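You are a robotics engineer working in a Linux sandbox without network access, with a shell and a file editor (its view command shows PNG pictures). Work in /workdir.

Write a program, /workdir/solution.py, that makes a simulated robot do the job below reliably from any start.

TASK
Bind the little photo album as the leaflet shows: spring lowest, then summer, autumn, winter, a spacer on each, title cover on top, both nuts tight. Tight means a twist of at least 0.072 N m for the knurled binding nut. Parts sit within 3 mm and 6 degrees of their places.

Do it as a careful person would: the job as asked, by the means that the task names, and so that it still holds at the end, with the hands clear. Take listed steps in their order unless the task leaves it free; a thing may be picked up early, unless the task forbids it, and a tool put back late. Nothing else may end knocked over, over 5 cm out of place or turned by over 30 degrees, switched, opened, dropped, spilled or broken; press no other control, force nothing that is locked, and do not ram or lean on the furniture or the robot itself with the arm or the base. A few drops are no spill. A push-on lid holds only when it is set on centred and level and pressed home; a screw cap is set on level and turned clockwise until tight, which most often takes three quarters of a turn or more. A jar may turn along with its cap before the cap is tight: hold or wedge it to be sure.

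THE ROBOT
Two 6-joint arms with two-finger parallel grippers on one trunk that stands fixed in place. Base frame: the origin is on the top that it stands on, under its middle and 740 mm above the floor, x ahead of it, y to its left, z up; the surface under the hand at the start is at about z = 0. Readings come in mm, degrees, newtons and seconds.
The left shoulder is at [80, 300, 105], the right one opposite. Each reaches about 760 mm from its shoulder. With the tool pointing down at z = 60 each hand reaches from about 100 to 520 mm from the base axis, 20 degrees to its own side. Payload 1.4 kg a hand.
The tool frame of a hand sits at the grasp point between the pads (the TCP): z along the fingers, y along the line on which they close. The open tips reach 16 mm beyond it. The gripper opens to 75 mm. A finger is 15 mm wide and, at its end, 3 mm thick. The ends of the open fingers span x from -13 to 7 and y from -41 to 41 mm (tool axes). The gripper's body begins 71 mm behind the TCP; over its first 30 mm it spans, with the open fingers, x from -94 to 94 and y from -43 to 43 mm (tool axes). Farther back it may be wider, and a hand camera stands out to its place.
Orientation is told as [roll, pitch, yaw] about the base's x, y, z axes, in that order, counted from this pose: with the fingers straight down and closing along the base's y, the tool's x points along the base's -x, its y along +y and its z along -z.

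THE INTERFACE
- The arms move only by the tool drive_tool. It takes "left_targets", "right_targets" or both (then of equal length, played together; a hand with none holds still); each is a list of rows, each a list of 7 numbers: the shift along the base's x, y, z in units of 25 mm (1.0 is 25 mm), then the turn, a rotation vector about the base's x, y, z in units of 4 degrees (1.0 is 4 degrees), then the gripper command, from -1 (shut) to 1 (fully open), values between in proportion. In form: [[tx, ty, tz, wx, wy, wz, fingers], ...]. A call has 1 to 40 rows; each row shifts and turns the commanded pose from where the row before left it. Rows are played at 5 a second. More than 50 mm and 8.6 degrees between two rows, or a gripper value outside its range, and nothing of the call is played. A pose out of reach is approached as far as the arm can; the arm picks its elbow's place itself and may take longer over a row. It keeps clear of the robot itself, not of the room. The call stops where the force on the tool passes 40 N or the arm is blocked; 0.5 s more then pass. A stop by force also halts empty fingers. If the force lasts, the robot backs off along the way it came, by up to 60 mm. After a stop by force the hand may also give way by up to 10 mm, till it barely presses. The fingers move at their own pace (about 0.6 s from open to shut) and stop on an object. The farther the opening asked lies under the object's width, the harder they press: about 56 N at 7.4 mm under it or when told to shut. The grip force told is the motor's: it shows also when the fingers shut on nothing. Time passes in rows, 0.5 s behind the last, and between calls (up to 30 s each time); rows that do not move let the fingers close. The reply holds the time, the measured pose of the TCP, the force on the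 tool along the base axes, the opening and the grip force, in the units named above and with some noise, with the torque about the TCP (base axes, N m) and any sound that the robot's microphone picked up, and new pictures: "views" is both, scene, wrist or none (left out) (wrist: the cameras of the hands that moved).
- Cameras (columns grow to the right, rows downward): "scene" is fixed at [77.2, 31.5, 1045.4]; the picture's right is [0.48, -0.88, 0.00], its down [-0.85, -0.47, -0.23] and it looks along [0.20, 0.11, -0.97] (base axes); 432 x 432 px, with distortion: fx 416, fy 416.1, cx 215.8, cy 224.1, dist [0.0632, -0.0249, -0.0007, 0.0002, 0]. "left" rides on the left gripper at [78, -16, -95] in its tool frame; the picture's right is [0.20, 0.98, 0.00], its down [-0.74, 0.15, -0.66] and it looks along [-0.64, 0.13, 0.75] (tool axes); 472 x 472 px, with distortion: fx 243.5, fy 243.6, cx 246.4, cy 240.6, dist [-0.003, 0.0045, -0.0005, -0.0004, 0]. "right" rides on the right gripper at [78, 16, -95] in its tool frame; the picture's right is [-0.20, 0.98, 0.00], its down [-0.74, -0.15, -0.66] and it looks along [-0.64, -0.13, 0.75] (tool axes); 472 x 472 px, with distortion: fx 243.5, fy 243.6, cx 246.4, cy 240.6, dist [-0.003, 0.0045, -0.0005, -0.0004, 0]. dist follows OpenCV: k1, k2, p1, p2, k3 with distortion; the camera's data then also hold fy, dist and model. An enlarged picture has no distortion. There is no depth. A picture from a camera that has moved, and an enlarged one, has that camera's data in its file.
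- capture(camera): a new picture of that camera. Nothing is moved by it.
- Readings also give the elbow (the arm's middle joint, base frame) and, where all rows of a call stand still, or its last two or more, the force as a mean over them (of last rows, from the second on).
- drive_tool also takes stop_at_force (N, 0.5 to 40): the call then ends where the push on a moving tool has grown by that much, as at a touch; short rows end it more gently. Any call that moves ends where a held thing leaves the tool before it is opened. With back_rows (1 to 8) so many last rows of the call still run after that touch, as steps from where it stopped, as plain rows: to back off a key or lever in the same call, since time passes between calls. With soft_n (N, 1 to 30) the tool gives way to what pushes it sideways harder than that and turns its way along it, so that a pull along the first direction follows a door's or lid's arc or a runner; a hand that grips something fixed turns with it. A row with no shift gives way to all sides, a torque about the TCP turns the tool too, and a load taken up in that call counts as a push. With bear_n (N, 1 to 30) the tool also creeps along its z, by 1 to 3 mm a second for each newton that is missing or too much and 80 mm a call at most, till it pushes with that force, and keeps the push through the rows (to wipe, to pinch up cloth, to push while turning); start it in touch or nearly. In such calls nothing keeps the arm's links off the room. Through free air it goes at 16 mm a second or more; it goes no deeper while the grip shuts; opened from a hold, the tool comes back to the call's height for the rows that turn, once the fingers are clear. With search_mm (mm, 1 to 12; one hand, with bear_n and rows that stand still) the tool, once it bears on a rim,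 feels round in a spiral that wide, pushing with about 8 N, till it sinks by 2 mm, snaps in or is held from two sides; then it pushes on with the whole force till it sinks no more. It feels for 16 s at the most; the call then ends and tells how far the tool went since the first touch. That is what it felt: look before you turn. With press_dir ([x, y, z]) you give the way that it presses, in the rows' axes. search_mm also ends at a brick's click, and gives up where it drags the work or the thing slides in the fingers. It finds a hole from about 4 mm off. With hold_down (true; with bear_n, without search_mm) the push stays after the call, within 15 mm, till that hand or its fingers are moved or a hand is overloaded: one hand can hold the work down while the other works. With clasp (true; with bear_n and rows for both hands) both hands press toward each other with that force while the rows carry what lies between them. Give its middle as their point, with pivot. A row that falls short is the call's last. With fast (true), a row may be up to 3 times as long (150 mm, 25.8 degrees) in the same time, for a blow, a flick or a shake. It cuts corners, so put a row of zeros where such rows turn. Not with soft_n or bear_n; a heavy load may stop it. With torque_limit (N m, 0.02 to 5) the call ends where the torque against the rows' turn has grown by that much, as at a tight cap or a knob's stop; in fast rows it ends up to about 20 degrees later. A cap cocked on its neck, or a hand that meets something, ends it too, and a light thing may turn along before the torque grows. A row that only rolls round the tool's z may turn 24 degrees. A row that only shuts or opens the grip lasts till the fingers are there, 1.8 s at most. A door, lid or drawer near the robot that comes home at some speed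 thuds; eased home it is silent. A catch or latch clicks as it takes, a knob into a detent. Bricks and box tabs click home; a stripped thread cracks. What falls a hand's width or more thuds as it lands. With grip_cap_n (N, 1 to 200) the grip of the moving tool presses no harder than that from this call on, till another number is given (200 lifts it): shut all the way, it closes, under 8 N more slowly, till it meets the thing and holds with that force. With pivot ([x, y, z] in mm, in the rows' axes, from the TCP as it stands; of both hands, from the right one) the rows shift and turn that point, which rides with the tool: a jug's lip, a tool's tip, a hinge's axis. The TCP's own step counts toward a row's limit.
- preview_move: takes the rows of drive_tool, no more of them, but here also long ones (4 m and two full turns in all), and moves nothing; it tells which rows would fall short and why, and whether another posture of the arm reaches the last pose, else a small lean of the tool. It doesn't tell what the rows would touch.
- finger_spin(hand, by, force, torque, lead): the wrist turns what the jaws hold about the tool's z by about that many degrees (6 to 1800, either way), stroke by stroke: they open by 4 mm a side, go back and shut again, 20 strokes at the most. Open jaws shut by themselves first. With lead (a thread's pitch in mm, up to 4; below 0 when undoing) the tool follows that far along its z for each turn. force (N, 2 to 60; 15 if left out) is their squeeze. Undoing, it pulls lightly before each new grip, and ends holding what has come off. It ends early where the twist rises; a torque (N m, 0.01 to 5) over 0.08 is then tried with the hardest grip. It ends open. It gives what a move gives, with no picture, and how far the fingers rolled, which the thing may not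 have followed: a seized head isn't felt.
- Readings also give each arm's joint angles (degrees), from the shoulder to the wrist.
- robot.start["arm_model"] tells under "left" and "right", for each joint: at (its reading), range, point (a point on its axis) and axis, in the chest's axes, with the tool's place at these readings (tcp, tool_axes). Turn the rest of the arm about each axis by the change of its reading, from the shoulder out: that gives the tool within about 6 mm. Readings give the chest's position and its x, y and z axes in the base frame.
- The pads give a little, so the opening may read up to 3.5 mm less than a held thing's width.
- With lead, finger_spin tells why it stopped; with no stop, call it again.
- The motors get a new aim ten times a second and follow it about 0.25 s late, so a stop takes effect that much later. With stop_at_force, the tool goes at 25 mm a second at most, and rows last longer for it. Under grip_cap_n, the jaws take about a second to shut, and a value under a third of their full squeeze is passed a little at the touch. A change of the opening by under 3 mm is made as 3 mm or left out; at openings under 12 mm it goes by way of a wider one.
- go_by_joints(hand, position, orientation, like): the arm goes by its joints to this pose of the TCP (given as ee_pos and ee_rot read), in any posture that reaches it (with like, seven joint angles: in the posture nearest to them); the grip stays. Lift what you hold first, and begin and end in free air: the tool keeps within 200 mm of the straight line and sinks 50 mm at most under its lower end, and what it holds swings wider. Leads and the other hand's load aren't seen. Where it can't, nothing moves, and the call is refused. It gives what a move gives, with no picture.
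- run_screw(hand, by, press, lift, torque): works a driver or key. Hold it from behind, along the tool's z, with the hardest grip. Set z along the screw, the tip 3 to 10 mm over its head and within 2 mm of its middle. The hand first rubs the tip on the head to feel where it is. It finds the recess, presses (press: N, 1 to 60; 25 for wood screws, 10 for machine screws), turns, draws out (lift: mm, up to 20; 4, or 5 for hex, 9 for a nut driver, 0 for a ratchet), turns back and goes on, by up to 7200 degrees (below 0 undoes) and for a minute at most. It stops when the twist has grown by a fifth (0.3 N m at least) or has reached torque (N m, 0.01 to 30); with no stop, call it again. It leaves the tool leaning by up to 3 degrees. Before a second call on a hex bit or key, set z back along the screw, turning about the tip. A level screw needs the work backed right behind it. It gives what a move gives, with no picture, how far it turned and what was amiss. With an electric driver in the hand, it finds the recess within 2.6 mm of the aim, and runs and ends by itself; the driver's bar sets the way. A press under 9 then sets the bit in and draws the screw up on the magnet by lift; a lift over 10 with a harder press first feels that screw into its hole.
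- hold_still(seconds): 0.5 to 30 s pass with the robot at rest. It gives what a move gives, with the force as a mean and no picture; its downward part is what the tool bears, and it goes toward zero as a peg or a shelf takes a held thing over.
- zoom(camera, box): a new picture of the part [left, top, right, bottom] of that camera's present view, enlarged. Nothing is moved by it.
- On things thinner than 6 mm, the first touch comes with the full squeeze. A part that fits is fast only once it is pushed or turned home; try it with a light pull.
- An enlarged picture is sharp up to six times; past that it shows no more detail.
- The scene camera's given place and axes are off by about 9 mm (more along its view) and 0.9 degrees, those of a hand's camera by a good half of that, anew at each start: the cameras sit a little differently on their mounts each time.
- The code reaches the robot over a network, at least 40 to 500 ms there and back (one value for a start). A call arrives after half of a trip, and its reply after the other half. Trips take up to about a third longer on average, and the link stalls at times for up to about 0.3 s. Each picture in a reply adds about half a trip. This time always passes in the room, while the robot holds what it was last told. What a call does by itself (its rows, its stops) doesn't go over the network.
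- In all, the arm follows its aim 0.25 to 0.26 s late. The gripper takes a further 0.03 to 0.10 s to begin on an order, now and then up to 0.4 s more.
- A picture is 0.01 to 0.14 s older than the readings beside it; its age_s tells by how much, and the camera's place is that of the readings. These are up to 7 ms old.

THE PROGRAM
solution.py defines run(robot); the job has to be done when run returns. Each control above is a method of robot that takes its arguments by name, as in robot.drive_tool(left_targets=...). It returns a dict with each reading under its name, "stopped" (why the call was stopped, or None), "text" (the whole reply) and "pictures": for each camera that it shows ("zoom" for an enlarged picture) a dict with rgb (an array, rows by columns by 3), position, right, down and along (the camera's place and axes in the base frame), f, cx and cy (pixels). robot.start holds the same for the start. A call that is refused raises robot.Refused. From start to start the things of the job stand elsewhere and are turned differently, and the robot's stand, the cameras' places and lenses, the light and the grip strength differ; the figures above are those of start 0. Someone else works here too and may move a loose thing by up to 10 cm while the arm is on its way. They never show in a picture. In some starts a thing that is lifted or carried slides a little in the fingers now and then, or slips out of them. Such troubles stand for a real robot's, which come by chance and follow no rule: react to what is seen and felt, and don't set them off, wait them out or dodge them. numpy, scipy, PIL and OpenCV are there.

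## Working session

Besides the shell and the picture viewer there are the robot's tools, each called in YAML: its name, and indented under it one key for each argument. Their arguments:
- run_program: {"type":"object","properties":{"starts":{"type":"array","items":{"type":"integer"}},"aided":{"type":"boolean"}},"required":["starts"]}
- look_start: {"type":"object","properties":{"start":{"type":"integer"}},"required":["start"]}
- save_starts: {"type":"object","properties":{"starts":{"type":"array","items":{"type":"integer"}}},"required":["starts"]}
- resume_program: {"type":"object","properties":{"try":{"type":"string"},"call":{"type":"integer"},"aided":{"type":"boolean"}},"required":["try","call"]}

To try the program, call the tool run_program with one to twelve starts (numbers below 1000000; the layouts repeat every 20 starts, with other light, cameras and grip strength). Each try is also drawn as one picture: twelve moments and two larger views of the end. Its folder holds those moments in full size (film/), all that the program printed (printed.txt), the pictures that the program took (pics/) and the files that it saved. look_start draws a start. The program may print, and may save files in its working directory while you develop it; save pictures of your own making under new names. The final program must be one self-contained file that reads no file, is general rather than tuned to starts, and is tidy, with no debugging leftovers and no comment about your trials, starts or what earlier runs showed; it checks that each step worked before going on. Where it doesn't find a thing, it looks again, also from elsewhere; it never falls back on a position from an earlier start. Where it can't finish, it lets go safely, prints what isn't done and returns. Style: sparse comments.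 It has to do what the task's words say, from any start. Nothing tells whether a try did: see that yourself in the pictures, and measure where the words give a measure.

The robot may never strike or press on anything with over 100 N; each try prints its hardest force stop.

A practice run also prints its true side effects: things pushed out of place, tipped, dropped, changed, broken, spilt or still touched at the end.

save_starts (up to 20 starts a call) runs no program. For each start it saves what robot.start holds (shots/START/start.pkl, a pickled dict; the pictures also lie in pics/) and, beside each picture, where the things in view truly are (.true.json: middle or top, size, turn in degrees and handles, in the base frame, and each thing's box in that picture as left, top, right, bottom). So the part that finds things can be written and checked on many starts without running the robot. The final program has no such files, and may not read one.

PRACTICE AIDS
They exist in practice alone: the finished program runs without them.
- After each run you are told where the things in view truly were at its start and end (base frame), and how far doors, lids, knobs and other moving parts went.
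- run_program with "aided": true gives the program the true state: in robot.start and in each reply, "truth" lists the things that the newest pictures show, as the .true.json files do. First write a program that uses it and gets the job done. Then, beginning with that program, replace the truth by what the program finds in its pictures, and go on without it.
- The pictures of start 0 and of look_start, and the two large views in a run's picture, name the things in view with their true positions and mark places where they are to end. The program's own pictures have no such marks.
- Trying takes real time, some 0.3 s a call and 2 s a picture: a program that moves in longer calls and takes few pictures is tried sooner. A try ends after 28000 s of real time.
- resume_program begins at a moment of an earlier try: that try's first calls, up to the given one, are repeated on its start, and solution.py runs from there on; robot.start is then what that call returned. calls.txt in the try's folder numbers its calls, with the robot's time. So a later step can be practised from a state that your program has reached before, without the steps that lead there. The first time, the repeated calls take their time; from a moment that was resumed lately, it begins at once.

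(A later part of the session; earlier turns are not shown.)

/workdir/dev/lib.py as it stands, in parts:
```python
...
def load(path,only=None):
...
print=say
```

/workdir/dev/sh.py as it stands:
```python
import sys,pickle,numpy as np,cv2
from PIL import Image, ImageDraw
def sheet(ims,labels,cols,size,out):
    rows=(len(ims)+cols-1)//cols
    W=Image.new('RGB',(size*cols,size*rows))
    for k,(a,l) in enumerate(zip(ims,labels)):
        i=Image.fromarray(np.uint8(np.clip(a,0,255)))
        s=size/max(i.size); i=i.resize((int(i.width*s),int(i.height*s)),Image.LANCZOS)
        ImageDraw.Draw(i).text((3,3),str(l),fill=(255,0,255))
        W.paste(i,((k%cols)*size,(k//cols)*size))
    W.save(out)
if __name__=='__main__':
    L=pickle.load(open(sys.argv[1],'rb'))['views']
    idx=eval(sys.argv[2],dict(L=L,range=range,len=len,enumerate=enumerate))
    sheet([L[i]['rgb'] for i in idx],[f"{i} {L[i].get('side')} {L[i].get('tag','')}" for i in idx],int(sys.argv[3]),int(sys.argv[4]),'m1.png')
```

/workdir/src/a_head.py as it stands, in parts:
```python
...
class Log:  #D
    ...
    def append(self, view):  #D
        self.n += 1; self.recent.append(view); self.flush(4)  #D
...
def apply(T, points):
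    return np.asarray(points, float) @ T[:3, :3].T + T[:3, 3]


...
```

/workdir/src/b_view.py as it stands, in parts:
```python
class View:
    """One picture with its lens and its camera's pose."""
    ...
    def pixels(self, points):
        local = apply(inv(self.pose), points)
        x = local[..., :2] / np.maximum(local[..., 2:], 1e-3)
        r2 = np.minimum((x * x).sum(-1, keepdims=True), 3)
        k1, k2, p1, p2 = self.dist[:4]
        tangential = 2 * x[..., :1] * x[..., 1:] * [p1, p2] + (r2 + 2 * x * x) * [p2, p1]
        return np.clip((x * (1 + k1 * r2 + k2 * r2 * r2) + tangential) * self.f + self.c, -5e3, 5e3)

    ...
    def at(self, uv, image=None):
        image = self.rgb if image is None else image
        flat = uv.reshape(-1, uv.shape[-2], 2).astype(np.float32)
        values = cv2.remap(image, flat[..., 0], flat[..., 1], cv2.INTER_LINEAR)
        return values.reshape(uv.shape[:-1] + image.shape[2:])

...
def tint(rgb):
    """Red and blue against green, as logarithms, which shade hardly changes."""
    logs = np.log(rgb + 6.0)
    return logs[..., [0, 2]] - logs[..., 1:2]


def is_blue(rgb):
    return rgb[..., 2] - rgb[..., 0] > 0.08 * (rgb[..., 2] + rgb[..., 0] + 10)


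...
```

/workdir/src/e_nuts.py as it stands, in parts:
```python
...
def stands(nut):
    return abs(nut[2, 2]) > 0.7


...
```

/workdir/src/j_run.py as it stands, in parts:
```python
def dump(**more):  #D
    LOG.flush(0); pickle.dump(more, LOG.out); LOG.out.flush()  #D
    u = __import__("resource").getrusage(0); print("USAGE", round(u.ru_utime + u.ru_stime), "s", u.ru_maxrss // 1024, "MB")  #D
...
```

View /workdir/dev/m1.png

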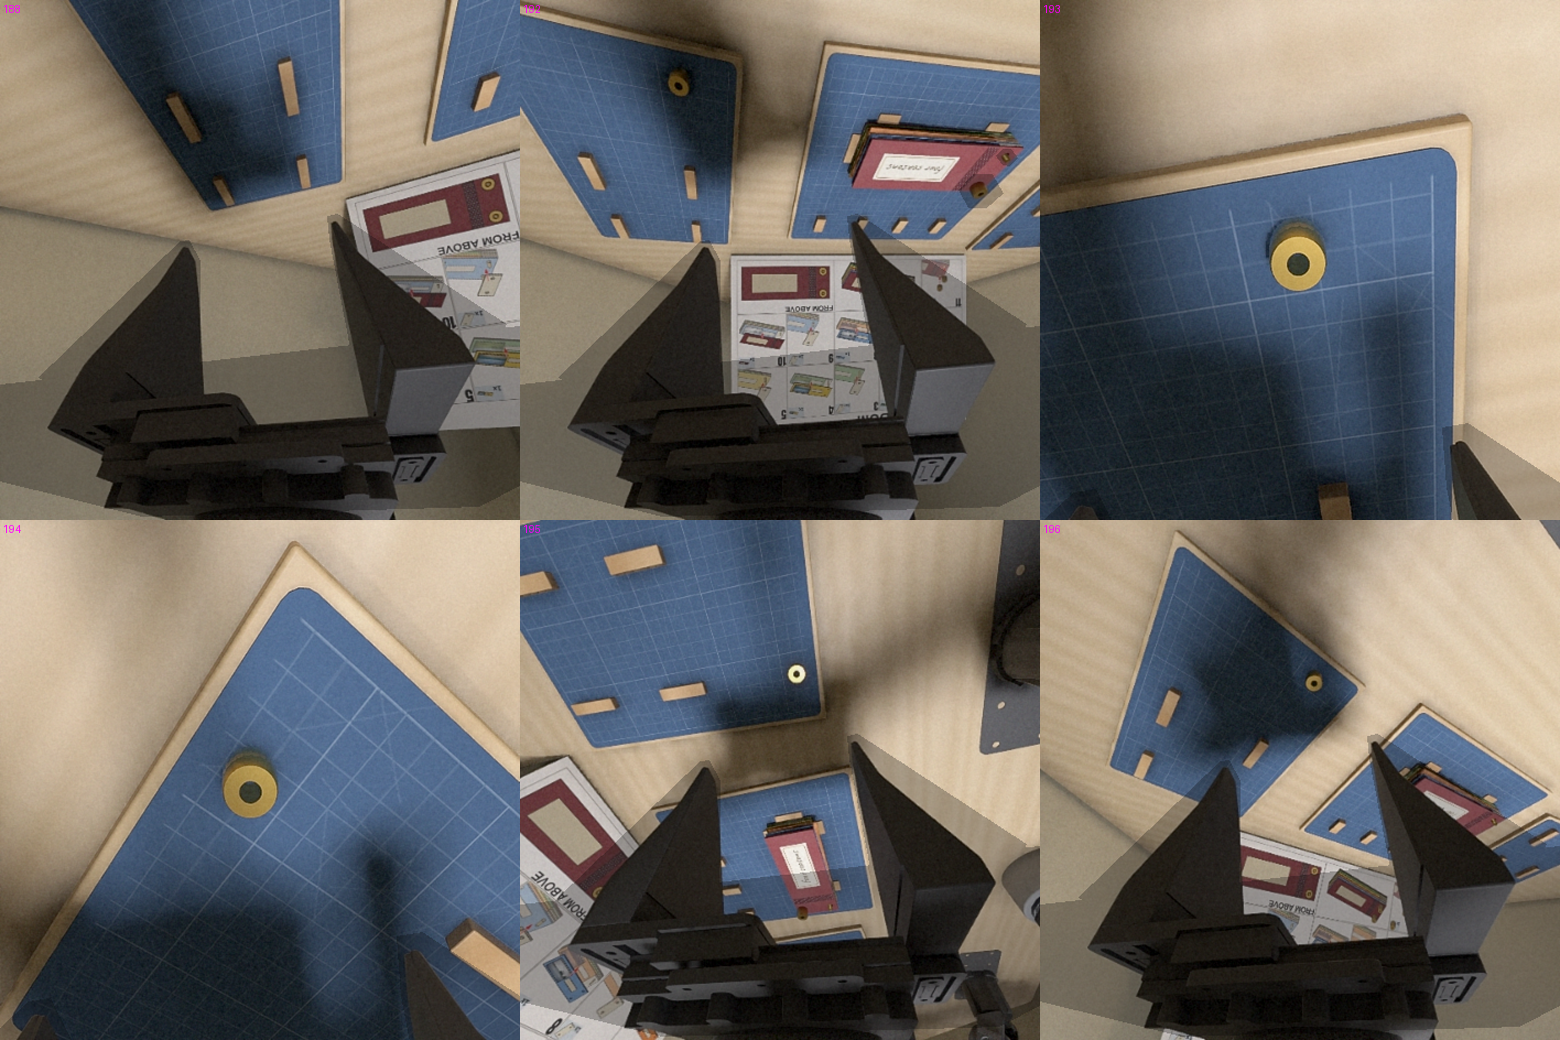

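```bash
cd /workdir/dev && cat > q4.py <<'E'
from lib import *
import sys
def views(path):
    fh=open(path,'rb')
    try:
        while 1:
            k=pickle.load(fh)
            if 'rgb' in k: yield k
    except Exception: pass
def mk(k):
    v=View.__new__(View); v.__dict__.update(k); dec=lambda a:(a if a.ndim>1 and a.shape[1]>1 else cv2.imdecode(a,-1)).astype(np.float32); v.rgb=dec(v.rgb); v.clear=dec(v.clear); return v
if sys.argv[0].endswith('q4.py'):
  out={}
  for run in sorted(glob.glob('../runs/04[017]_start*')):
    R={s:dict(mat=[],nut=[],parts={}) for s in ('left','right')}
    for k in views(run+'/log.pkl'):
        r=R[k['side']]
        if 'marks' in k and k['n']<27:
            v=mk(k); uv=v.marks.astype(np.float32)[None]
            m=is_blue(v.rgb)&(v.clear>0)&(v.rgb.max(2)<250)&(v.rgb[...,1]>40)
            r['mat'].append(np.median(tint(v.rgb[m]),0))
        for c in k.get('calls',[])[-1:]:
            pose,share=c[-1]
            if c[0]=='nut' and share>0.75 and stands(pose):
                v=mk(k); a=np.linspace(0,6.28,20); s=np.sign(pose[2,2])
                rgb=v.at(v.pixels(apply(pose,np.c_[4.8*np.cos(a),4.8*np.sin(a),6*s+0*a]))[None])[0]
                r['nut'].append(np.r_[np.median(tint(rgb),0),np.median(rgb[:,1])])
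            elif c[0]!='nut' and share>0.85 and len(r['parts'].get(c[0],[]))<5:
                v=mk(k); pts=np.array(list(itertools.product(np.linspace(-10,10,5),(-6,0,6),(0,))))
                rgb=v.at(v.pixels(apply(pose,pts))[None])[0]
                r['parts'].setdefault(c[0],[]).append(np.r_[np.median(tint(rgb),0),np.median(rgb[:,1])])
    out[run]=R
    for s,r in R.items():
        n=np.array(r['nut']).reshape(-1,3); n=n[n[:,2]<215]
        print(run[8:],s[0],'mat',np.median(r['mat'],0),np.std(r['mat'],0),'nut',len(n),*(np.percentile(n,q,0) for q in (10,90) if len(n)))
  pickle.dump(out,open('tints.pkl','wb'))
E
time python3 q4.py
```

```text
040_start56 l mat [-0.27  0.24] [0.01 0.01] nut 0
040_start56 r mat [-0.28  0.23] [0. 0.] nut 45 [ 0.26 -1.12 19.34] [ 0.37 -0.89 75.29]
040_start57 l mat [-0.26  0.28] [0.01 0.01] nut 0
040_start57 r mat [-0.25  0.25] [0. 0.] nut 46 [ 0.28 -1.11 20.46] [ 0.39 -0.83 80.91]
040_start58 l mat [-0.2   0.19] [0. 0.] nut 0
040_start58 r mat [-0.24  0.22] [0. 0.] nut 48 [ 0.29 -1.11 22.72] [ 0.35 -0.9  48.97]
040_start59 l mat [-0.27  0.26] [0. 0.] nut 50 [ 0.29 -1.22 42.81] [  0.34  -0.86 106.89]
040_start59 r mat [-0.29  0.27] [0. 0.] nut 7 [ 0.25 -1.23 43.85] [  0.33  -0.88 100.6 ]
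040_start60 l mat [-0.28  0.24] [0. 0.] nut 57 [ 0.24 -1.12 25.47] [ 0.33 -0.81 91.85]
040_start60 r mat [-0.25  0.24] [0. 0.] nut 14 [ 0.28 -1.18 27.32] [ 0.35 -0.88 84.82]
040_start61 l mat [-0.24  0.19] [0. 0.] nut 0
040_start61 r mat [-0.24  0.25] [0. 0.] nut 50 [ 0.27 -1.05 27.25] [ 0.31 -0.82 66.85]
040_start62 l mat [-0.17  0.15] [0.01 0.01] nut 0
040_start62 r mat [-0.22  0.18] [0. 0.] nut 83 [ 0.29 -1.11 19.24] [  0.35  -0.9  101.99]
040_start65 l mat [-0.24  0.22] [0. 0.] nut 0
040_start65 r mat [-0.25  0.22] [0. 0.] nut 49 [ 0.27 -1.14 22.61] [ 0.35 -0.86 90.81]
040_start66 l mat [-0.28  0.27] [0. 0.] nut 46 [ 0.25 -1.1  38.06] [ 0.31 -0.78 94.2 ]
040_start66 r mat [-0.22  0.24] [0. 0.] nut 6 [ 0.28 -1.06 46.48] [  0.35  -0.83 105.22]
040_start67 l mat [-0.23  0.18] [0. 0.] nut 0
040_start67 r mat [-0.26  0.2 ] [0. 0.] nut 0
040_start68 l mat [-0.26  0.23] [0. 0.] nut 47 [ 0.26 -1.2  33.05] [ 0.34 -0.83 97.98]
040_start68 r mat [-0.26  0.23] [0.01 0.  ] nut 6 [ 0.26 -1.14 31.21] [  0.33  -0.89 108.1 ]
040_start75 l mat [-0.27  0.23] [0.01 0.01] nut 0
040_start75 r mat [-0.26  0.23] [0. 0.] nut 48 [ 0.26 -1.08 26.51] [ 0.32 -0.86 67.26]
041_start62 l mat [-0.17  0.15] [0.01 0.01] nut 0
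041_start62 r mat [-0.22  0.18] [0. 0.] nut 48 [ 0.29 -1.05 16.43] [  0.36  -0.91 101.49]
041_start63 l mat [-0.27  0.23] [0.01 0.01] nut 0
041_start63 r mat [-0.25  0.22] [0. 0.] nut 47 [ 0.28 -1.1  25.05] [ 0.33 -0.89 74.11]
041_start64 l mat [-0.28  0.21] [0. 0.] nut 44 [ 0.29 -1.24 39.56] [ 0.34 -0.89 75.8 ]
041_start64 r mat [-0.3   0.24] [0. 0.] nut 7 [ 0.24 -1.19 37.72] [ 0.3  -0.89 79.14]
041_start67 l mat [-0.23  0.18] [0. 0.] nut 0
041_start67 r mat [-0.26  0.2 ] [0. 0.] nut 46 [ 0.27 -0.99 11.23] [ 0.38 -0.84 57.04]
041_start69 l mat [-0.24  0.19] [0.01 0.01] nut 0
041_start69 r mat [-0.2   0.18] [0. 0.] nut 48 [ 0.3  -1.1  25.83] [ 0.33 -0.94 87.95]
041_start70 l mat [-0.26  0.25] [0.01 0.01] nut 0
041_start70 r mat [-0.28  0.26] [0. 0.] nut 46 [ 0.25 -1.13 31.37] [ 0.35 -0.83 89.38]
041_start71 l mat [-0.21  0.18] [0. 0.] nut 44 [ 0.3  -1.14 35.61] [ 0.37 -0.89 95.45]
041_start71 r mat [-0.24  0.2 ] [0. 0.] nut 8 [ 0.29 -1.19 22.18] [ 0.35 -0.93 61.38]
041_start72 l mat [-0.26  0.18] [0. 0.] nut 44 [ 0.26 -1.12 28.02] [ 0.35 -0.89 76.58]
041_start72 r mat [-0.25  0.2 ] [0. 0.] nut 3 [ 0.25 -0.9  78.85] [  0.28  -0.86 129.79]
041_start73 l mat [-0.21  0.17] [0. 0.] nut 0
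041_start73 r mat [-0.26  0.19] [0. 0.] nut 48 [ 0.26 -1.15 24.67] [ 0.33 -0.9  76.5 ]
041_start74 l mat [-0.24  0.18] [0.01 0.01] nut 0
041_start74 r mat [-0.21  0.16] [0. 0.] nut 57 [ 0.32 -1.22 25.4 ] [ 0.39 -0.96 93.21]
041_start82 l mat [-0.3   0.26] [0.01 0.01] nut 0
041_start82 r mat [-0.27  0.26] [0. 0.] nut 48 [ 0.27 -1.01 15.71] [ 0.39 -0.83 64.11]
041_start87 l mat [-0.2   0.18] [0. 0.] nut 0
041_start87 r mat [-0.24  0.22] [0. 0.] nut 47 [ 0.29 -1.11 21.28] [ 0.36 -0.91 55.67]
047_start100 l mat [-0.23  0.23] [0. 0.] nut 43 [ 0.28 -1.15 27.1 ] [ 0.38 -0.83 99.23]
047_start100 r mat [-0.33  0.25] [0.   0.01] nut 8 [ 0.18 -1.15 30.75] [  0.27  -0.79 133.19]
047_start101 l mat [-0.29  0.3 ] [0. 0.] nut 0
047_start101 r mat [-0.29  0.31] [0. 0.] nut 23 [ 0.27 -1.06 18.23] [ 0.35 -0.85 28.76]
047_start103 l mat [-0.27  0.17] [0. 0.] nut 0
047_start103 r mat [-0.22  0.17] [0. 0.] nut 63 [ 0.32 -1.13 16.55] [ 0.42 -0.94 80.67]
047_start105 l mat [-0.29  0.22] [0. 0.] nut 0
047_start105 r mat [-0.27  0.22] [0. 0.] nut 22 [ 0.26 -1.06 22.3 ] [ 0.29 -0.88 89.6 ]
047_start106 l mat [-0.23  0.19] [0. 0.] nut 49 [ 0.29 -1.24 34.74] [ 0.37 -0.9  87.27]
047_start106 r mat [-0.22  0.2 ] [0. 0.] nut 6 [ 0.32 -1.22 28.89] [  0.39  -0.97 100.14]
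047_start108 l mat [-0.26  0.28] [0. 0.] nut 46 [ 0.26 -1.11 30.75] [ 0.33 -0.78 71.46]
047_start108 r mat [-0.27  0.28] [0. 0.] nut 6 [ 0.26 -1.07 23.2 ] [ 0.31 -0.84 81.87]
047_start114 l mat [-0.21  0.15] [0.01 0.01] nut 0
047_start114 r mat [-0.19  0.13] [0. 0.] nut 54 [ 0.32 -1.22 33.28] [  0.38  -0.98 101.94]
047_start115 l mat [-0.27  0.28] [0.01 0.01] nut 0
047_start115 r mat [-0.29  0.28] [0. 0.] nut 46 [ 0.23 -1.06 19.75] [ 0.34 -0.79 64.4 ]
047_start116 l mat [-0.26  0.22] [0. 0.] nut 0
047_start116 r mat [-0.25  0.23] [0. 0.] nut 46 [ 0.29 -1.1  24.59] [ 0.33 -0.88 80.03]
047_start117 l mat [-0.25  0.19] [0.01 0.01] nut 0
047_start117 r mat [-0.25  0.21] [0. 0.] nut 48 [ 0.27 -1.12 28.98] [ 0.33 -0.89 76.24]
047_start118 l mat [-0.22  0.2 ] [0. 0.] nut 0
047_start118 r mat [-0.25  0.23] [0. 0.] nut 52 [ 0.28 -1.02 16.39] [ 0.33 -0.93 41.4 ]
047_start119 l mat [-0.27  0.24] [0. 0.] nut 45 [ 0.23 -1.12 33.75] [  0.31  -0.77 104.27]
047_start119 r mat [-0.28  0.22] [0. 0.] nut 8 [ 0.21 -1.21 31.32] [  0.3   -0.82 144.23]
real	0m38.245s
user	0m35.846s
sys	0m1.901s
```

```bash
cd /workdir; ls; wc -l src/*; cat build.sh; cat src/a_head.py src/b_view.py
```

```text
__pycache__
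build.sh
dev
m2.png
mont.py
pics
runs
shots
solution.py
src
start0
   123 src/a_head.py
   168 src/b_view.py
    68 src/c_jig.py
   114 src/d_parts.py
   131 src/e_nuts.py
   282 src/f_arm.py
   247 src/g_cell.py
   203 src/h_stack.py
   397 src/i_nuts.py
    51 src/j_run.py
    75 src/t_base.py
    30 src/t_dev.py
    46 src/t_exp2.py
    15 src/t_exp3.py
    44 src/t_nutdata.py
    32 src/t_run.py
    90 src/t_stage1.py
    15 src/x_nut.py
    38 src/x_nut2.py
    18 src/x_prev.py
  2187 total
#!/bin/bash
# build.sh dev [try call] | final
cd /workdir/src
python3 - "$@" <<'P'
import sys,glob,re
text='\n\n\n'.join(open(f).read().strip('\n') for f in sorted(glob.glob('[a-j]_*.py')))+'\n'
lines=text.split('\n')
if sys.argv[1]=='final':
    text='\n'.join(l.replace('  #F','') for l in lines if not l.endswith('#D')).replace('say(','print(')
    text=re.sub(r'\n{4,}','\n\n\n',text); text=re.sub(r'\n{3}(?=# A part)','\n\n',text)
else:
    text='\n'.join(l for l in lines if not l.endswith('#F'))
    if len(sys.argv)>3: text=text.replace('RESUME = None',f'RESUME = ("{sys.argv[2]}", {sys.argv[3]})')
open('../solution.py','w').write(text)
P
python3 -m py_compile ../solution.py
"""Binds the photo album: pages, spacers and cover onto the posts, then both nuts.

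The hand cameras measure everything. The jig's board gives their true poses, which calibrate
the arms; parts are found by colour and fitted by their edges, before and after each step.
Lengths are in mm and angles in degrees.
"""
import functools
import itertools
import pickle  #D

import cv2
import numpy as np
from scipy.optimize import least_squares
from scipy.spatial.transform import Rotation

np.set_printoptions(precision=2, suppress=True, linewidth=200)  #D
class Log:  #D
    n, recent, out = 0, [], None  #D
    def __len__(self): return self.n  #D
    def append(self, view):  #D
        self.n += 1; self.recent.append(view); self.flush(4)  #D
    def flush(self, keep):  #D
        self.out = self.out or open("log.pkl", "wb")  #D
        while len(self.recent) > keep:  #D
            d = dict(self.recent.pop(0).__dict__)  #D
            for k in ("rgb", "clear"): d[k] = cv2.imencode(".png", d[k].astype(np.uint8), [cv2.IMWRITE_PNG_COMPRESSION, 1])[1]  #D
            pickle.dump(d, self.out); self.out.flush()  #D
LOG = Log()  #D
TRACE = open("trace.txt", "w", buffering=1) if __name__ != "lib" else None  #D
say = print  #D
def print(*a): say(*a, file=TRACE)  #D

# A part's frame lies between its holes on its top face, with y toward the bound end.
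# The jig's frame lies between the posts at table height, with the same axes.
HALF_WIDTH, MARGIN = 28.0, 12.0
THICK = {"spring": 1.7, "summer": 1.7, "autumn": 1.7, "winter": 1.7, "spacer": 3.0, "title": 3.0}
PAGE_LENGTH, HOLE_X, HOLE_R = 150.0, 19.0, 3.0
MAT_Z, COVER_Z, REST_Z, POST_Z = 9.0, 12.0, 17.0, 42.0
NUT_R, NUT_H, FACE_R, BORE_R = 7.0, 12.0, 6.67, 2.85
ORDER = ["spring", "spacer", "summer", "spacer", "autumn", "spacer", "winter", "spacer", "title"]
POSTS = [np.array([x, 0.0, 0.0]) for x in (HOLE_X, -HOLE_X)]
OPEN = 75.0


class Failed(Exception):
    """The job cannot go on."""


class Lost(Exception):
    """A step went wrong and has to be begun anew; near is where to look for the thing."""

    def __init__(self, near):
        super().__init__(f"a step went wrong near {np.round(near[:3, 3])}")
        self.near = near[:3, 3]


def turn(vector):
    return cv2.Rodrigues(np.radians(np.asarray(vector, float)))[0]


def turn_of(R):
    w = np.array([R[2, 1] - R[1, 2], R[0, 2] - R[2, 0], R[1, 0] - R[0, 1]]) / 2
    sin, cos = np.linalg.norm(w), (R[0, 0] + R[1, 1] + R[2, 2] - 1) / 2
    if cos < -0.9:
        return Rotation.from_matrix(R[:3, :3]).as_rotvec(degrees=True)
    return w * np.degrees(np.arctan2(sin, cos)) / max(sin, 1e-12)


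def frame(place=(0, 0, 0), R=np.eye(3)):
    T = np.eye(4)
    T[:3, :3], T[:3, 3] = R, place
    return T


def shift(six):
    return frame(six[:3], turn(six[3:6]))


def six_of(T):
    return np.r_[T[:3, 3], turn_of(T)]


def inv(T):
    return frame(-T[:3, :3].T @ T[:3, 3], T[:3, :3].T)


def apply(T, points):
    return np.asarray(points, float) @ T[:3, :3].T + T[:3, 3]


def up(T, dz):
    return frame((0, 0, dz)) @ T


def level(place, yaw):
    return frame(place, turn((0, 0, yaw)))


def yaw_of(T):
    return np.degrees(np.arctan2(-T[0, 1], T[1, 1]))


def tilt_of(T):
    return np.degrees(np.arccos(np.clip(T[2, 2], -1, 1)))


def wrap(angle):
    return (angle + 180) % 360 - 180


def unit(v):
    return np.asarray(v, float) / (np.linalg.norm(v, axis=-1, keepdims=True) + 1e-12)


def apart(A, B):
    return np.linalg.norm(A[:3, 3] - B[:3, 3])


def hand(yaw, lean=0.0):
    """Tool axes with the fingers down; a positive lean lowers the camera's side."""
    return turn((0, 0, yaw)) @ turn((0, -lean, 0)) @ np.diag([-1.0, 1.0, -1.0])


class View:
    """One picture with its lens and its camera's pose."""

    def __init__(self, picture):
        self.rgb = picture["rgb"].astype(np.float32)
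        self.f = np.array([picture["f"], picture.get("fy", picture["f"])], float)
        self.c = np.array([picture["cx"], picture["cy"]], float)
        self.dist = np.array(picture.get("dist", np.zeros(5)), float)
        axes = np.array([picture["right"], picture["down"], picture["along"]], float).T
        self.pose = frame(picture["position"], Rotation.from_matrix(axes).as_matrix())
        self.clear = np.ones(self.rgb.shape[:2], np.float32)
        self.zoom = 1.0
        self.info = None  #D

    def pixels(self, points):
        local = apply(inv(self.pose), points)
        x = local[..., :2] / np.maximum(local[..., 2:], 1e-3)
        r2 = np.minimum((x * x).sum(-1, keepdims=True), 3)
        k1, k2, p1, p2 = self.dist[:4]
        tangential = 2 * x[..., :1] * x[..., 1:] * [p1, p2] + (r2 + 2 * x * x) * [p2, p1]
        return np.clip((x * (1 + k1 * r2 + k2 * r2 * r2) + tangential) * self.f + self.c, -5e3, 5e3)

    def ray(self, pixel):
        return self.pose[:3, :3] @ unit(np.r_[(np.asarray(pixel) - self.c) / self.f, 1])

    def at(self, uv, image=None):
        image = self.rgb if image is None else image
        flat = uv.reshape(-1, uv.shape[-2], 2).astype(np.float32)
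        values = cv2.remap(image, flat[..., 0], flat[..., 1], cv2.INTER_LINEAR)
        return values.reshape(uv.shape[:-1] + image.shape[2:])

    def sees(self, uv):
        return self.at(uv, self.clear) > 0.99

    def hide(self, points):
        uv = self.pixels(points).astype(np.int32)
        cv2.fillConvexPoly(self.clear, cv2.convexHull(uv), 0.0)

    def from_above(self, centre, half, step):
        """The level plane through centre as a square picture; rows go along x, columns along y."""
        ticks = np.arange(-half, half + step / 2, step)
        x, y = np.meshgrid(ticks, ticks, indexing="ij")
        points = np.stack([x, y, 0 * x], -1) + centre
        uv = self.pixels(points)
        steep = unit(self.pose[:3, 3] - points)[..., 2] > 0.33
        return points, self.at(uv), self.sees(uv) & steep


def tint(rgb):
    """Red and blue against green, as logarithms, which shade hardly changes."""
    logs = np.log(rgb + 6.0)
    return logs[..., [0, 2]] - logs[..., 1:2]


def is_blue(rgb):
    return rgb[..., 2] - rgb[..., 0] > 0.08 * (rgb[..., 2] + rgb[..., 0] + 10)


def is_wood(rgb):
    r, g, b = np.moveaxis(rgb, -1, 0)
    return (r - b > 0.06 * (r + b + 10)) & (r > 45) & (g > 0.55 * r)


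def best_matches(points, patches, yaws, count):
    """Level poses where the patches (map, weight, x0, x1, y0, y1) add up best."""
    step = points[1, 0, 0] - points[0, 0, 0]
    reach = int(max(np.hypot(max(map(abs, p[2:4])), max(map(abs, p[4:6]))) for p in patches) / step) + 1
    ticks = np.arange(-reach, reach + 1) * step
    offsets = np.stack(np.meshgrid(ticks, ticks, indexing="ij"), -1)
    maps = {id(p[0]): p[0].astype(np.float32) for p in patches}
    scores = []
    for yaw in yaws:
        x, y = np.moveaxis(offsets @ turn((0, 0, yaw))[:2, :2], -1, 0)
        kernels = {key: np.zeros(x.shape, np.float32) for key in maps}
        for image, weight, x0, x1, y0, y1 in patches:
            inside = (x >= x0) & (x <= x1) & (y >= y0) & (y <= y1)
            kernels[id(image)] += inside * (weight / max(inside.sum(), 1))
        scores.append(sum(cv2.filter2D(maps[key], -1, kernels[key], borderType=cv2.BORDER_CONSTANT)
                          for key in maps))
    scores, found = np.array(scores), []
    for _ in range(count):
        k, i, j = np.unravel_index(scores.argmax(), scores.shape)
        found.append((scores[k, i, j], level(points[i, j], yaws[k])))
        near = np.linalg.norm(points - points[i, j], axis=-1) < 14
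        scores[np.abs(wrap(np.array(yaws) - yaws[k]))[:, None, None] * near < np.where(near, 35, -1)] = -9
    return found


class Outline:
    """Points on a thing's edges, each with the edge's direction, the outward one and a kind."""

    def __init__(self):
        self.points, self.along, self.out = np.zeros((3, 0, 3))
        self.kind = np.zeros(0, int)

    def add(self, kind, points, along, out):
        self.points = np.r_[self.points, points]
        self.along = np.r_[self.along, np.broadcast_to(along, points.shape)]
        self.out = np.r_[self.out, np.broadcast_to(out, points.shape)]
        self.kind = np.r_[self.kind, [kind] * len(points)]

    def line(self, kind, a, b, out, step):
        a, span = np.array(a, float), np.subtract(b, a)
        n = max(2, int(np.linalg.norm(span) / step))
        self.add(kind, a + (np.arange(n)[:, None] + 0.5) / n * span, unit(span), out)

    def circle(self, kind, centre, radius, sign, n):
        angles = np.arange(n) * 2 * np.pi / n
        radial = np.c_[np.cos(angles), np.sin(angles), np.zeros(n)]
        self.add(kind, centre + radius * radial, np.cross([0, 0, 1], radial), sign * radial)

    def project(self, view, pose, drop=0.0):
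        """Points lowered by drop, their pixels, outward normals, and pixels per mm across and along."""
        points = self.points - np.outer(drop, [0, 0, 1])
        uv, on, off = (view.pixels(apply(pose, points + 0.1 * d)) for d in (0, self.along, self.out))
        normal = unit((on - uv)[:, ::-1] * [-1, 1])
        across = 10 * (normal * (off - uv)).sum(1)
        return points, uv, normal * np.sign(across)[:, None], np.abs(across), 10 * np.linalg.norm(on - uv, axis=1)

    def slant(self, view, pose):
        """How far each line of sight runs sideways as it sinks by 1 mm."""
        sight = self.points - apply(inv(pose), view.pose[:3, 3])
        return sight / np.maximum(-sight[:, 2:], 1) * [1, 1, 0]


PAD = 14


def profiles(view, uv, normal, reach, spread):
    """Colours across each edge at half-pixel steps, averaged a little along it."""
    t = np.arange(-int(2 * reach) - PAD, int(2 * reach) + PAD + 1) / 2
    line = uv[:, None] + t[:, None] * normal[:, None]
    side = (normal[:, ::-1] * [1, -1] * np.reshape(spread, (-1, 1)))[:, None]
    return t, sum(view.at(line + k * side) for k in range(-2, 3)) / 5, view.sees(line)


def ahead(values, pixels):
    return np.roll(values, -int(2 * pixels), 1)


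def peaks(t, score, strength):
    """The best place on each profile, refined to the middle of the strength there."""
    index = score[:, PAD:-PAD].argmax(1) + PAD
    rows, window = np.arange(len(index))[:, None], np.arange(-3, 4)
    best = score[rows[:, 0], index]
    index += strength[rows, index[:, None] + window[1:-1]].argmax(1) - 2
    w = strength[rows, index[:, None] + window]
    w = np.maximum(w - 0.4 * w.max(1, keepdims=True), 0)
    return t[index] + 0.5 * (w * window).sum(1) / (w.sum(1) + 1e-9), best


def adjust(view, pose, points, marks, normal, scale, prior, slack, glow):
    """Moves the pose till its points lie on the marks. Bright edges may all look a little too wide."""
    bias = 0.0
    for _ in range(5):
        uv = view.pixels(apply(pose, points))
        error = ((marks - uv) * normal).sum(1) - bias * glow
        moves = [((view.pixels(apply(pose @ shift(d), points)) - uv) * normal).sum(1) * 100
                 for d in np.eye(6) / 100]
        J = np.c_[np.array(moves).T, glow]
        weighted = J * ((1 + (error / scale) ** 2) ** -2 / scale ** 2)[:, None]
        stiff = 1 / np.r_[slack, 0.2] ** 2
        pull = np.r_[six_of(inv(pose) @ prior), -bias]
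        step = np.linalg.solve(weighted.T @ J + np.diag(stiff), weighted.T @ error + stiff * pull)
        pose, bias = pose @ shift(step), bias + step[6]
    return pose, error
```

```bash
cd /workdir; cat src/e_nuts.py src/d_parts.py
```

```text
# A nut's frame lies at its middle with z along the bore; on a lying nut, x points down.
STANDING = np.array([5, 5, 4, 1, 1, 0.1])
LYING = np.array([4, 5, 5, 15, 1, 0.1])
FACE = 2


def is_brass(rgb, limit=-0.72):
    red, blue = np.moveaxis(tint(rgb), -1, 0)
    return (blue < limit) & (red > 0.02) & (red < 0.55)


def is_glare(rgb):
    return rgb[..., :2].min(-1) > 215


def stands(nut):
    return abs(nut[2, 2]) > 0.7


def nut_outline(view, pose):
    """The silhouette, the bore's mouth and the rest of the near face's rim."""
    eye, o = apply(inv(pose), view.pose[:3, 3]), Outline()
    toward, half = np.arctan2(eye[1], eye[0]), np.arccos(min(1, NUT_R / np.hypot(*eye[:2])))
    near, angles = np.copysign(NUT_H / 2, eye[2]), np.linspace(-np.pi, np.pi, 40, endpoint=False) + 0.08
    radial = np.c_[np.cos(toward + angles), np.sin(toward + angles), 0 * angles]
    front, along = np.abs(angles) < half - 0.15, np.cross([0, 0, 1], radial)
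    facing = (abs(eye[2]) - NUT_H / 2) / np.linalg.norm(eye)
    rims = [(RIM, front, -near, -1), (FACE, front, near, -1), (RIM, np.abs(angles) > half + 0.15, near, 1)]
    for kind, part, z, sign in rims if facing > 0.15 else [(RIM, front, -near, -1), (RIM, front, near, 1)]:
        out = radial[part] * (facing > 0.15) + [0, 0, sign * np.sign(near)]
        o.add(kind, FACE_R * radial[part] + [0, 0, z], along[part], out)
    for angle in (toward + half, toward - half) if facing < 0.95 else ():
        out = np.array([np.cos(angle), np.sin(angle), 0])
        o.line(RIM, NUT_R * out - [0, 0, 5], NUT_R * out + [0, 0, 5], out, 1.2)
    if facing > 0.3:
        o.circle(HOLE, (0, 0, near), BORE_R, -1, 20)
    return o


def trace_nut(view, pose, prior, slack, reach_mm):
    scale, near = view.f[0] / apart(view.pose, pose), max(1, round(view.zoom) / 2)
    for reach in np.geomspace(max(reach_mm * scale, 1.5 * near), 1.5 * near, 4):
        o = nut_outline(view, pose)
        points, uv, normal, _, along = o.project(view, pose)
        t, rgb, free = profiles(view, uv, normal, reach, 0.15 * along)
        logs, brass = np.log(rgb + 12), is_brass(rgb, -0.55) | is_glare(rgb)
        step = ahead(logs, -near) - ahead(logs, near)
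        score = np.minimum(np.linalg.norm(step, axis=2), 0.5) * (1 - 0.2 * np.abs(t) / reach)
        leaves = np.where(ahead(is_brass(rgb), near + 1.5), 0.3, 1)
        score *= np.choose(o.kind[:, None], [leaves, np.where(step[..., 0] > 0, 1, 0.6), 1])
        mirrors = (points[:, 2] != points[-1, 2]) & (o.kind == HOLE).any() & (reach < 0.9 * scale)
        blue, bore = is_blue(rgb), (tint(rgb)[..., 1] < -0.55) & (o.kind == HOLE)[:, None]
        dull = ahead(~blue & ~is_wood(rgb * [1, 1, 1.6]), -near - 0.5) & ahead(blue | bore, near + 0.5)
        score *= np.maximum(ahead(brass, -near - 0.5), 0.8 * (mirrors[:, None] | dull))
        score *= ahead(free, -near - 1) & ahead(free, near + 1)
        offset, best = peaks(t, score, np.linalg.norm(ahead(rgb, -near) - ahead(rgb, near), axis=2))
        rows, at = np.arange(len(uv)), np.searchsorted(t, offset)
        glow = near * np.sign(rgb[rows, at - 4].sum(1) - rgb[rows, at + 4].sum(1))
        ok, marks, noise = best > 0.08, uv + offset[:, None] * normal, max(reach / 2.5, 0.4 * near)
        if ok.sum() < 15:
            return prior, 0.0
        pose, error = adjust(view, pose, points[ok], marks[ok], normal[ok], noise, prior, slack, glow[ok])
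    good = np.zeros(len(ok))
    good[ok] = np.exp(-(error / (1.2 * noise + 0.05 * scale)) ** 4)
    view.pmarks, view.bad = marks[good > 0.5], marks[ok & (good <= 0.5)]  #D
    shown = free[:, PAD - 4:4 - PAD].all(1)
    view.info = [(round(float(good[o.kind == k].sum())), int((shown & (o.kind == k)).sum())) for k in range(3)]  #D
    weight = np.choose(o.kind, [1, 1.5, 0.7])
    return pose, float((good * weight).sum() / max((shown * weight).sum(), 0.5 * weight.sum()))


def fit_nut(view, guess, slack, error_mm=3.0):
    """A nut's pose near the guess, and the share of its edges that fit there."""
    starts = [np.zeros(3)] + [0.8 * error_mm * sign * axis for axis in view.pose[:3, :2].T for sign in (1, -1)]
    best = guess, -1.0
    for start in starts:
        fit = trace_nut(view, frame(start) @ guess, guess, slack, min(error_mm, 2.5))
        if fit[1] > best[1]:
            best, kept = fit, dict(view.__dict__)  #D
            best = fit
        if best[1] > 0.75:
            break
    view.__dict__.update(kept)  #D
    view.calls = getattr(view, "calls", []) + [("nut", guess, slack, error_mm, None, best)]  #D
    return best


def spot_nuts(view, z, glaring=False):
    """Rough middles, taken to be at that height, of the brass blobs that have a nut's size."""
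    rgb = cv2.GaussianBlur(view.rgb, (0, 0), 0.5 * view.zoom)
    mask = np.uint8((is_brass(rgb) | is_glare(rgb) & glaring) & (view.clear > 0))
    mask = cv2.morphologyEx(mask, cv2.MORPH_OPEN, np.ones((int(2.4 * view.zoom),) * 2, np.uint8))
    _, _, stats, middles = cv2.connectedComponentsWithStats(mask)
    found = []
    for (_, _, width, height, area), middle in zip(stats[1:], middles[1:]):
        ray = view.ray(middle)
        distance = (view.pose[2, 3] - z) / max(-ray[2], 0.01)
        scale = view.f[0] / distance / (ray @ view.pose[:3, 2]) ** 1.5
        if -ray[2] > 0.4 and 35 < area / scale ** 2 < 520 and max(width, height) / scale < 42:
            found.append(view.pose[:3, 3] + distance * ray)
    return found


def spot_near(view, rough, within):
    """The blob nearest to a rough place, or None."""
    for glaring in (False, True):
        middles = [m for m in spot_nuts(view, rough[2, 3], glaring) if np.linalg.norm(m - rough[:3, 3]) < within]
        if middles:
            return min(middles, key=lambda m: np.linalg.norm(m - rough[:3, 3]))
    return None


def pose_nut(view, middle):
    """The best of all ways that a nut may stand or lie at a rough middle."""
    ray, fits = unit(middle - view.pose[:3, 3]), []
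    table, mat = (middle + ray * (z + 6.5 - middle[2]) / ray[2] for z in (0, MAT_Z))
    ring = view.pixels(np.array([apply(level(mat, yaw), (14, 0, -6.5)) for yaw in range(0, 360, 10)]))[None]
    blue = is_blue(view.at(ring)).mean()
    places = [middle] if middle[2] > 25 else [mat] if blue > 0.55 else [table] if blue < 0.1 else [table, mat]
    for place in places:
        guesses = [(frame(place), STANDING)]
        guesses += [(frame(place, turn((0, 0, yaw)) @ turn((0, 90, 0))), LYING) for yaw in range(0, 180, 20)]
        fits += [(*trace_nut(view, guess, guess, slack, 3.0), slack, place) for guess, slack in guesses]
        fits.append((*fit_nut(view, guesses[0][0], STANDING, 4), STANDING, place))
    view.alt = [round(blue, 2)] + [(round(f[1], 2), round(float(yaw_of(f[0])) % 180) if not stands(f[0]) else "S") for f in sorted(fits, key=lambda f: -f[1])]  #D
    pose, _, slack, place = max(fits, key=lambda fit: fit[1])
    pose, share = fit_nut(view, pose, slack, 1.5)
    if len(places) == 1:
        error = pose[2, 3] - place[2]
        pose = frame(ray / ray[2] * (np.clip(error, -2, 2) - error)) @ pose
    return pose, share
TINTS = {"spring": (-0.24, -0.52), "summer": (0.18, -0.95), "autumn": (0.45, -0.63), "winter": (-0.22, 0.14),
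         "title": (0.72, -0.1), "spacer": (0.08, -0.2)}
RIM, HOLE = range(2)


def coloured(rgb, kind):
    gaps = ((tint(rgb)[..., None, :] - np.array(list(TINTS.values()))) ** 2).sum(-1)
    return gaps.argmin(-1) == list(TINTS).index(kind)


def far_end(kind):
    return -MARGIN if kind == "spacer" else MARGIN - PAGE_LENGTH


def corners(kind, grow=0.0):
    x, ys = HALF_WIDTH + grow, (far_end(kind) - grow, MARGIN + grow)
    return np.array(list(itertools.product((-x, x), ys, (3, -THICK[kind]))))


def part_outline(kind):
    o, end = Outline(), far_end(kind)
    for s in (1, -1):
        o.line(RIM, (s * HALF_WIDTH, MARGIN - 2, 0), (s * HALF_WIDTH, max(end + 2, -40), 0), (s, 0, 0), 1.5)
        if end < -40:
            o.line(RIM, (s * HALF_WIDTH, -40, 0), (s * HALF_WIDTH, end + 2, 0), (s, 0, 0), 4)
        o.circle(HOLE, (s * HOLE_X, 0, 0), HOLE_R, -1, 16)
    o.line(RIM, (-26, MARGIN, 0), (26, MARGIN, 0), (0, 1, 0), 2)
    if kind in ("spacer", "title"):
        o.line(RIM, (-26, end, 0), (26, end, 0), (0, -1, 0), 2 if kind == "spacer" else 4)
    return o


OUTLINES = {kind: part_outline(kind) for kind in TINTS}


def trace_part(view, kind, pose, prior, slack, reach_mm, holes):
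    """Fits the silhouette. Side faces may be as bright as the top or as dark as the ground."""
    o = OUTLINES[kind]
    scale, near = view.f[0] / apart(view.pose, pose), max(1, round(view.zoom * 1.2) / 2)
    slant = THICK[kind] * o.slant(view, pose)
    walled = (slant * o.out).sum(1) < 0
    other_rim = -HOLE_R * o.out + np.where(walled[:, None], -slant, slant)
    open_ = (o.kind == RIM) | (np.linalg.norm(other_rim, axis=1) < HOLE_R - 0.3)
    wanted = (o.kind == RIM) | holes
    for reach in np.geomspace(max(reach_mm * scale, 1.5 * near), 1.5 * near, 4):
        found = []
        for crease in (False, True):
            points, uv, normal, across, along = o.project(view, pose, THICK[kind] * walled * (not crease))
            wall = across * np.abs((slant * o.out).sum(1))
            t, rgb, free = profiles(view, uv, normal, reach, np.where(o.kind == HOLE, 0.2, 0.4) * along)
            logs, own = np.log(rgb + 12), coloured(rgb, kind)
            step = ahead(logs, -near) - ahead(logs, near)
            score = np.minimum(np.linalg.norm(step, axis=2), 0.5) * (1 - 0.15 * np.abs(t) / reach)
            score *= ahead(own, -near - 0.5) & ahead(free, -near - 1) & ahead(free, near + 1)
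            alike = ahead(own, near + 0.5) & (np.ptp(step, axis=2) < 0.22)
            score *= np.where(alike, (step[..., 1] > 0) | (kind == "spacer"), not crease)
            offset, best = peaks(t, score, np.linalg.norm(ahead(rgb * rgb, -near) - ahead(rgb * rgb, near), axis=2))
            valid = (walled & (wall > reach + near) | ~walled & ~open_) if crease else open_
            noise = max(reach / 2.5, 0.4 * near) + 0.4 * walled * np.minimum(wall, 2 * reach) * (wall < 2 * reach)
            rows, at = np.arange(len(uv)), np.searchsorted(t, offset)
            inner, outer = rgb[rows, at - 4], rgb[rows, at + 4]
            glow = near * np.sign(inner.sum(1) - outer.sum(1))
            noise *= np.where(np.maximum(inner, outer)[:, 1] > 250, 2.5, 1)
            found.append((valid & wanted & (best > 0.12), points, uv + offset[:, None] * normal, normal, noise, glow))
        ok, points, marks, normal, noise, glow = (np.concatenate(column) for column in zip(*found))
        if ok.sum() < 25:
            return prior, 0.0
        pose, error = adjust(view, pose, points[ok], marks[ok], normal[ok], noise[ok], prior, slack, glow[ok])
    good = np.zeros(len(ok))
    good[ok] = np.exp(-(error / (1.5 * noise[ok] + 0.1 * scale)) ** 4)
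    view.pmarks, view.bad = marks[good > 0.5], marks[ok & (good <= 0.5)]  #D
    good = good.reshape(2, -1).max(0) * open_
    shown = free[:, PAD - 4:4 - PAD].all(1) & open_
    groups = [(o.kind == RIM) & (o.out[:, k] != 0) for k in (0, 1)] + [o.kind == HOLE] * holes
    shares = [min(1, good[group].sum() / max((shown & group).sum(), 8)) for group in groups]
    view.info = np.round(shares, 2).tolist(), round(float(np.median(np.abs(error))), 2)  #D
    return pose, float(np.prod(np.maximum(shares, 0.1)) ** (1 / len(shares)))


def fit_part(view, kind, guess, slack, error_mm=3.0, holes=True):
    """A part's pose near the guess, and the share of its edges that fit there."""
    best = guess, -1.0
    starts = [(0, 0, 0)] + [np.array(d) * error_mm for d in ((0, 0.6, 0), (0, -0.6, 0), (0, 0, 0.6), (0, 0, -0.6),
                                                             (0, 1.2, 0), (0, -1.2, 0))]
    for k, start in enumerate(starts):
        fit = trace_part(view, kind, guess @ frame(start), guess, slack, error_mm / (2 if k else 1), holes)
        if fit[1] > best[1]:
            best, kept = fit, dict(view.__dict__)  #D
            best = fit
        if best[1] > 0.9 or best[1] < 0.25 and k >= 2:
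            break
    view.__dict__.update(kept)  #D
    view.calls = getattr(view, "calls", []) + [(kind, guess, slack, error_mm, holes, best)]  #D
    return best


def spot_parts(view, kind, centre, half):
    """Rough poses of parts of this kind round the centre, best first."""
    points, rgb, seen = view.from_above(centre, half, 1.5)
    own, pale = ((2.0 * coloured(rgb, name) - 1) * seen for name in (kind, "spacer"))
    light = np.log(rgb.mean(2) + 10)
    closed = cv2.morphologyEx(light, cv2.MORPH_CLOSE, np.ones((7, 7), np.uint8))
    dark = np.clip(2 * (closed - light), 0, 1) * seen
    patches = [(dark, 0.8, x - 1.8, x + 1.8, -1.8, 1.8) for x in (-HOLE_X, HOLE_X)]
    patches += [(dark, -1, -13, 13, -8, 8), (own, 1, -26, 26, -10, 10)]
    if kind == "spacer":
        patches += [(own, -0.25, -26, 26, y, y + 5) for y in (16, -21)]
        patches += [(own, -0.15, x, x + 5, -10, 10) for x in (32, -37)]
    elif kind == "title":
        patches += [(own, 0.4, -25, 25, -40, -14), (pale, 0.4, -14, 14, -66, -50)]
    else:
        patches += [(own, 0.2, x, x + 12, -58, -14) for x in (12, -24)] + [(pale, 0.4, -6, 6, -56, -22)]
    found = best_matches(points, patches, np.arange(-180, 180, 6) if kind != "spacer" else np.arange(-90, 90, 6), 6)
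    return [(score, pose) for score, pose in found if score > 1.8]
```

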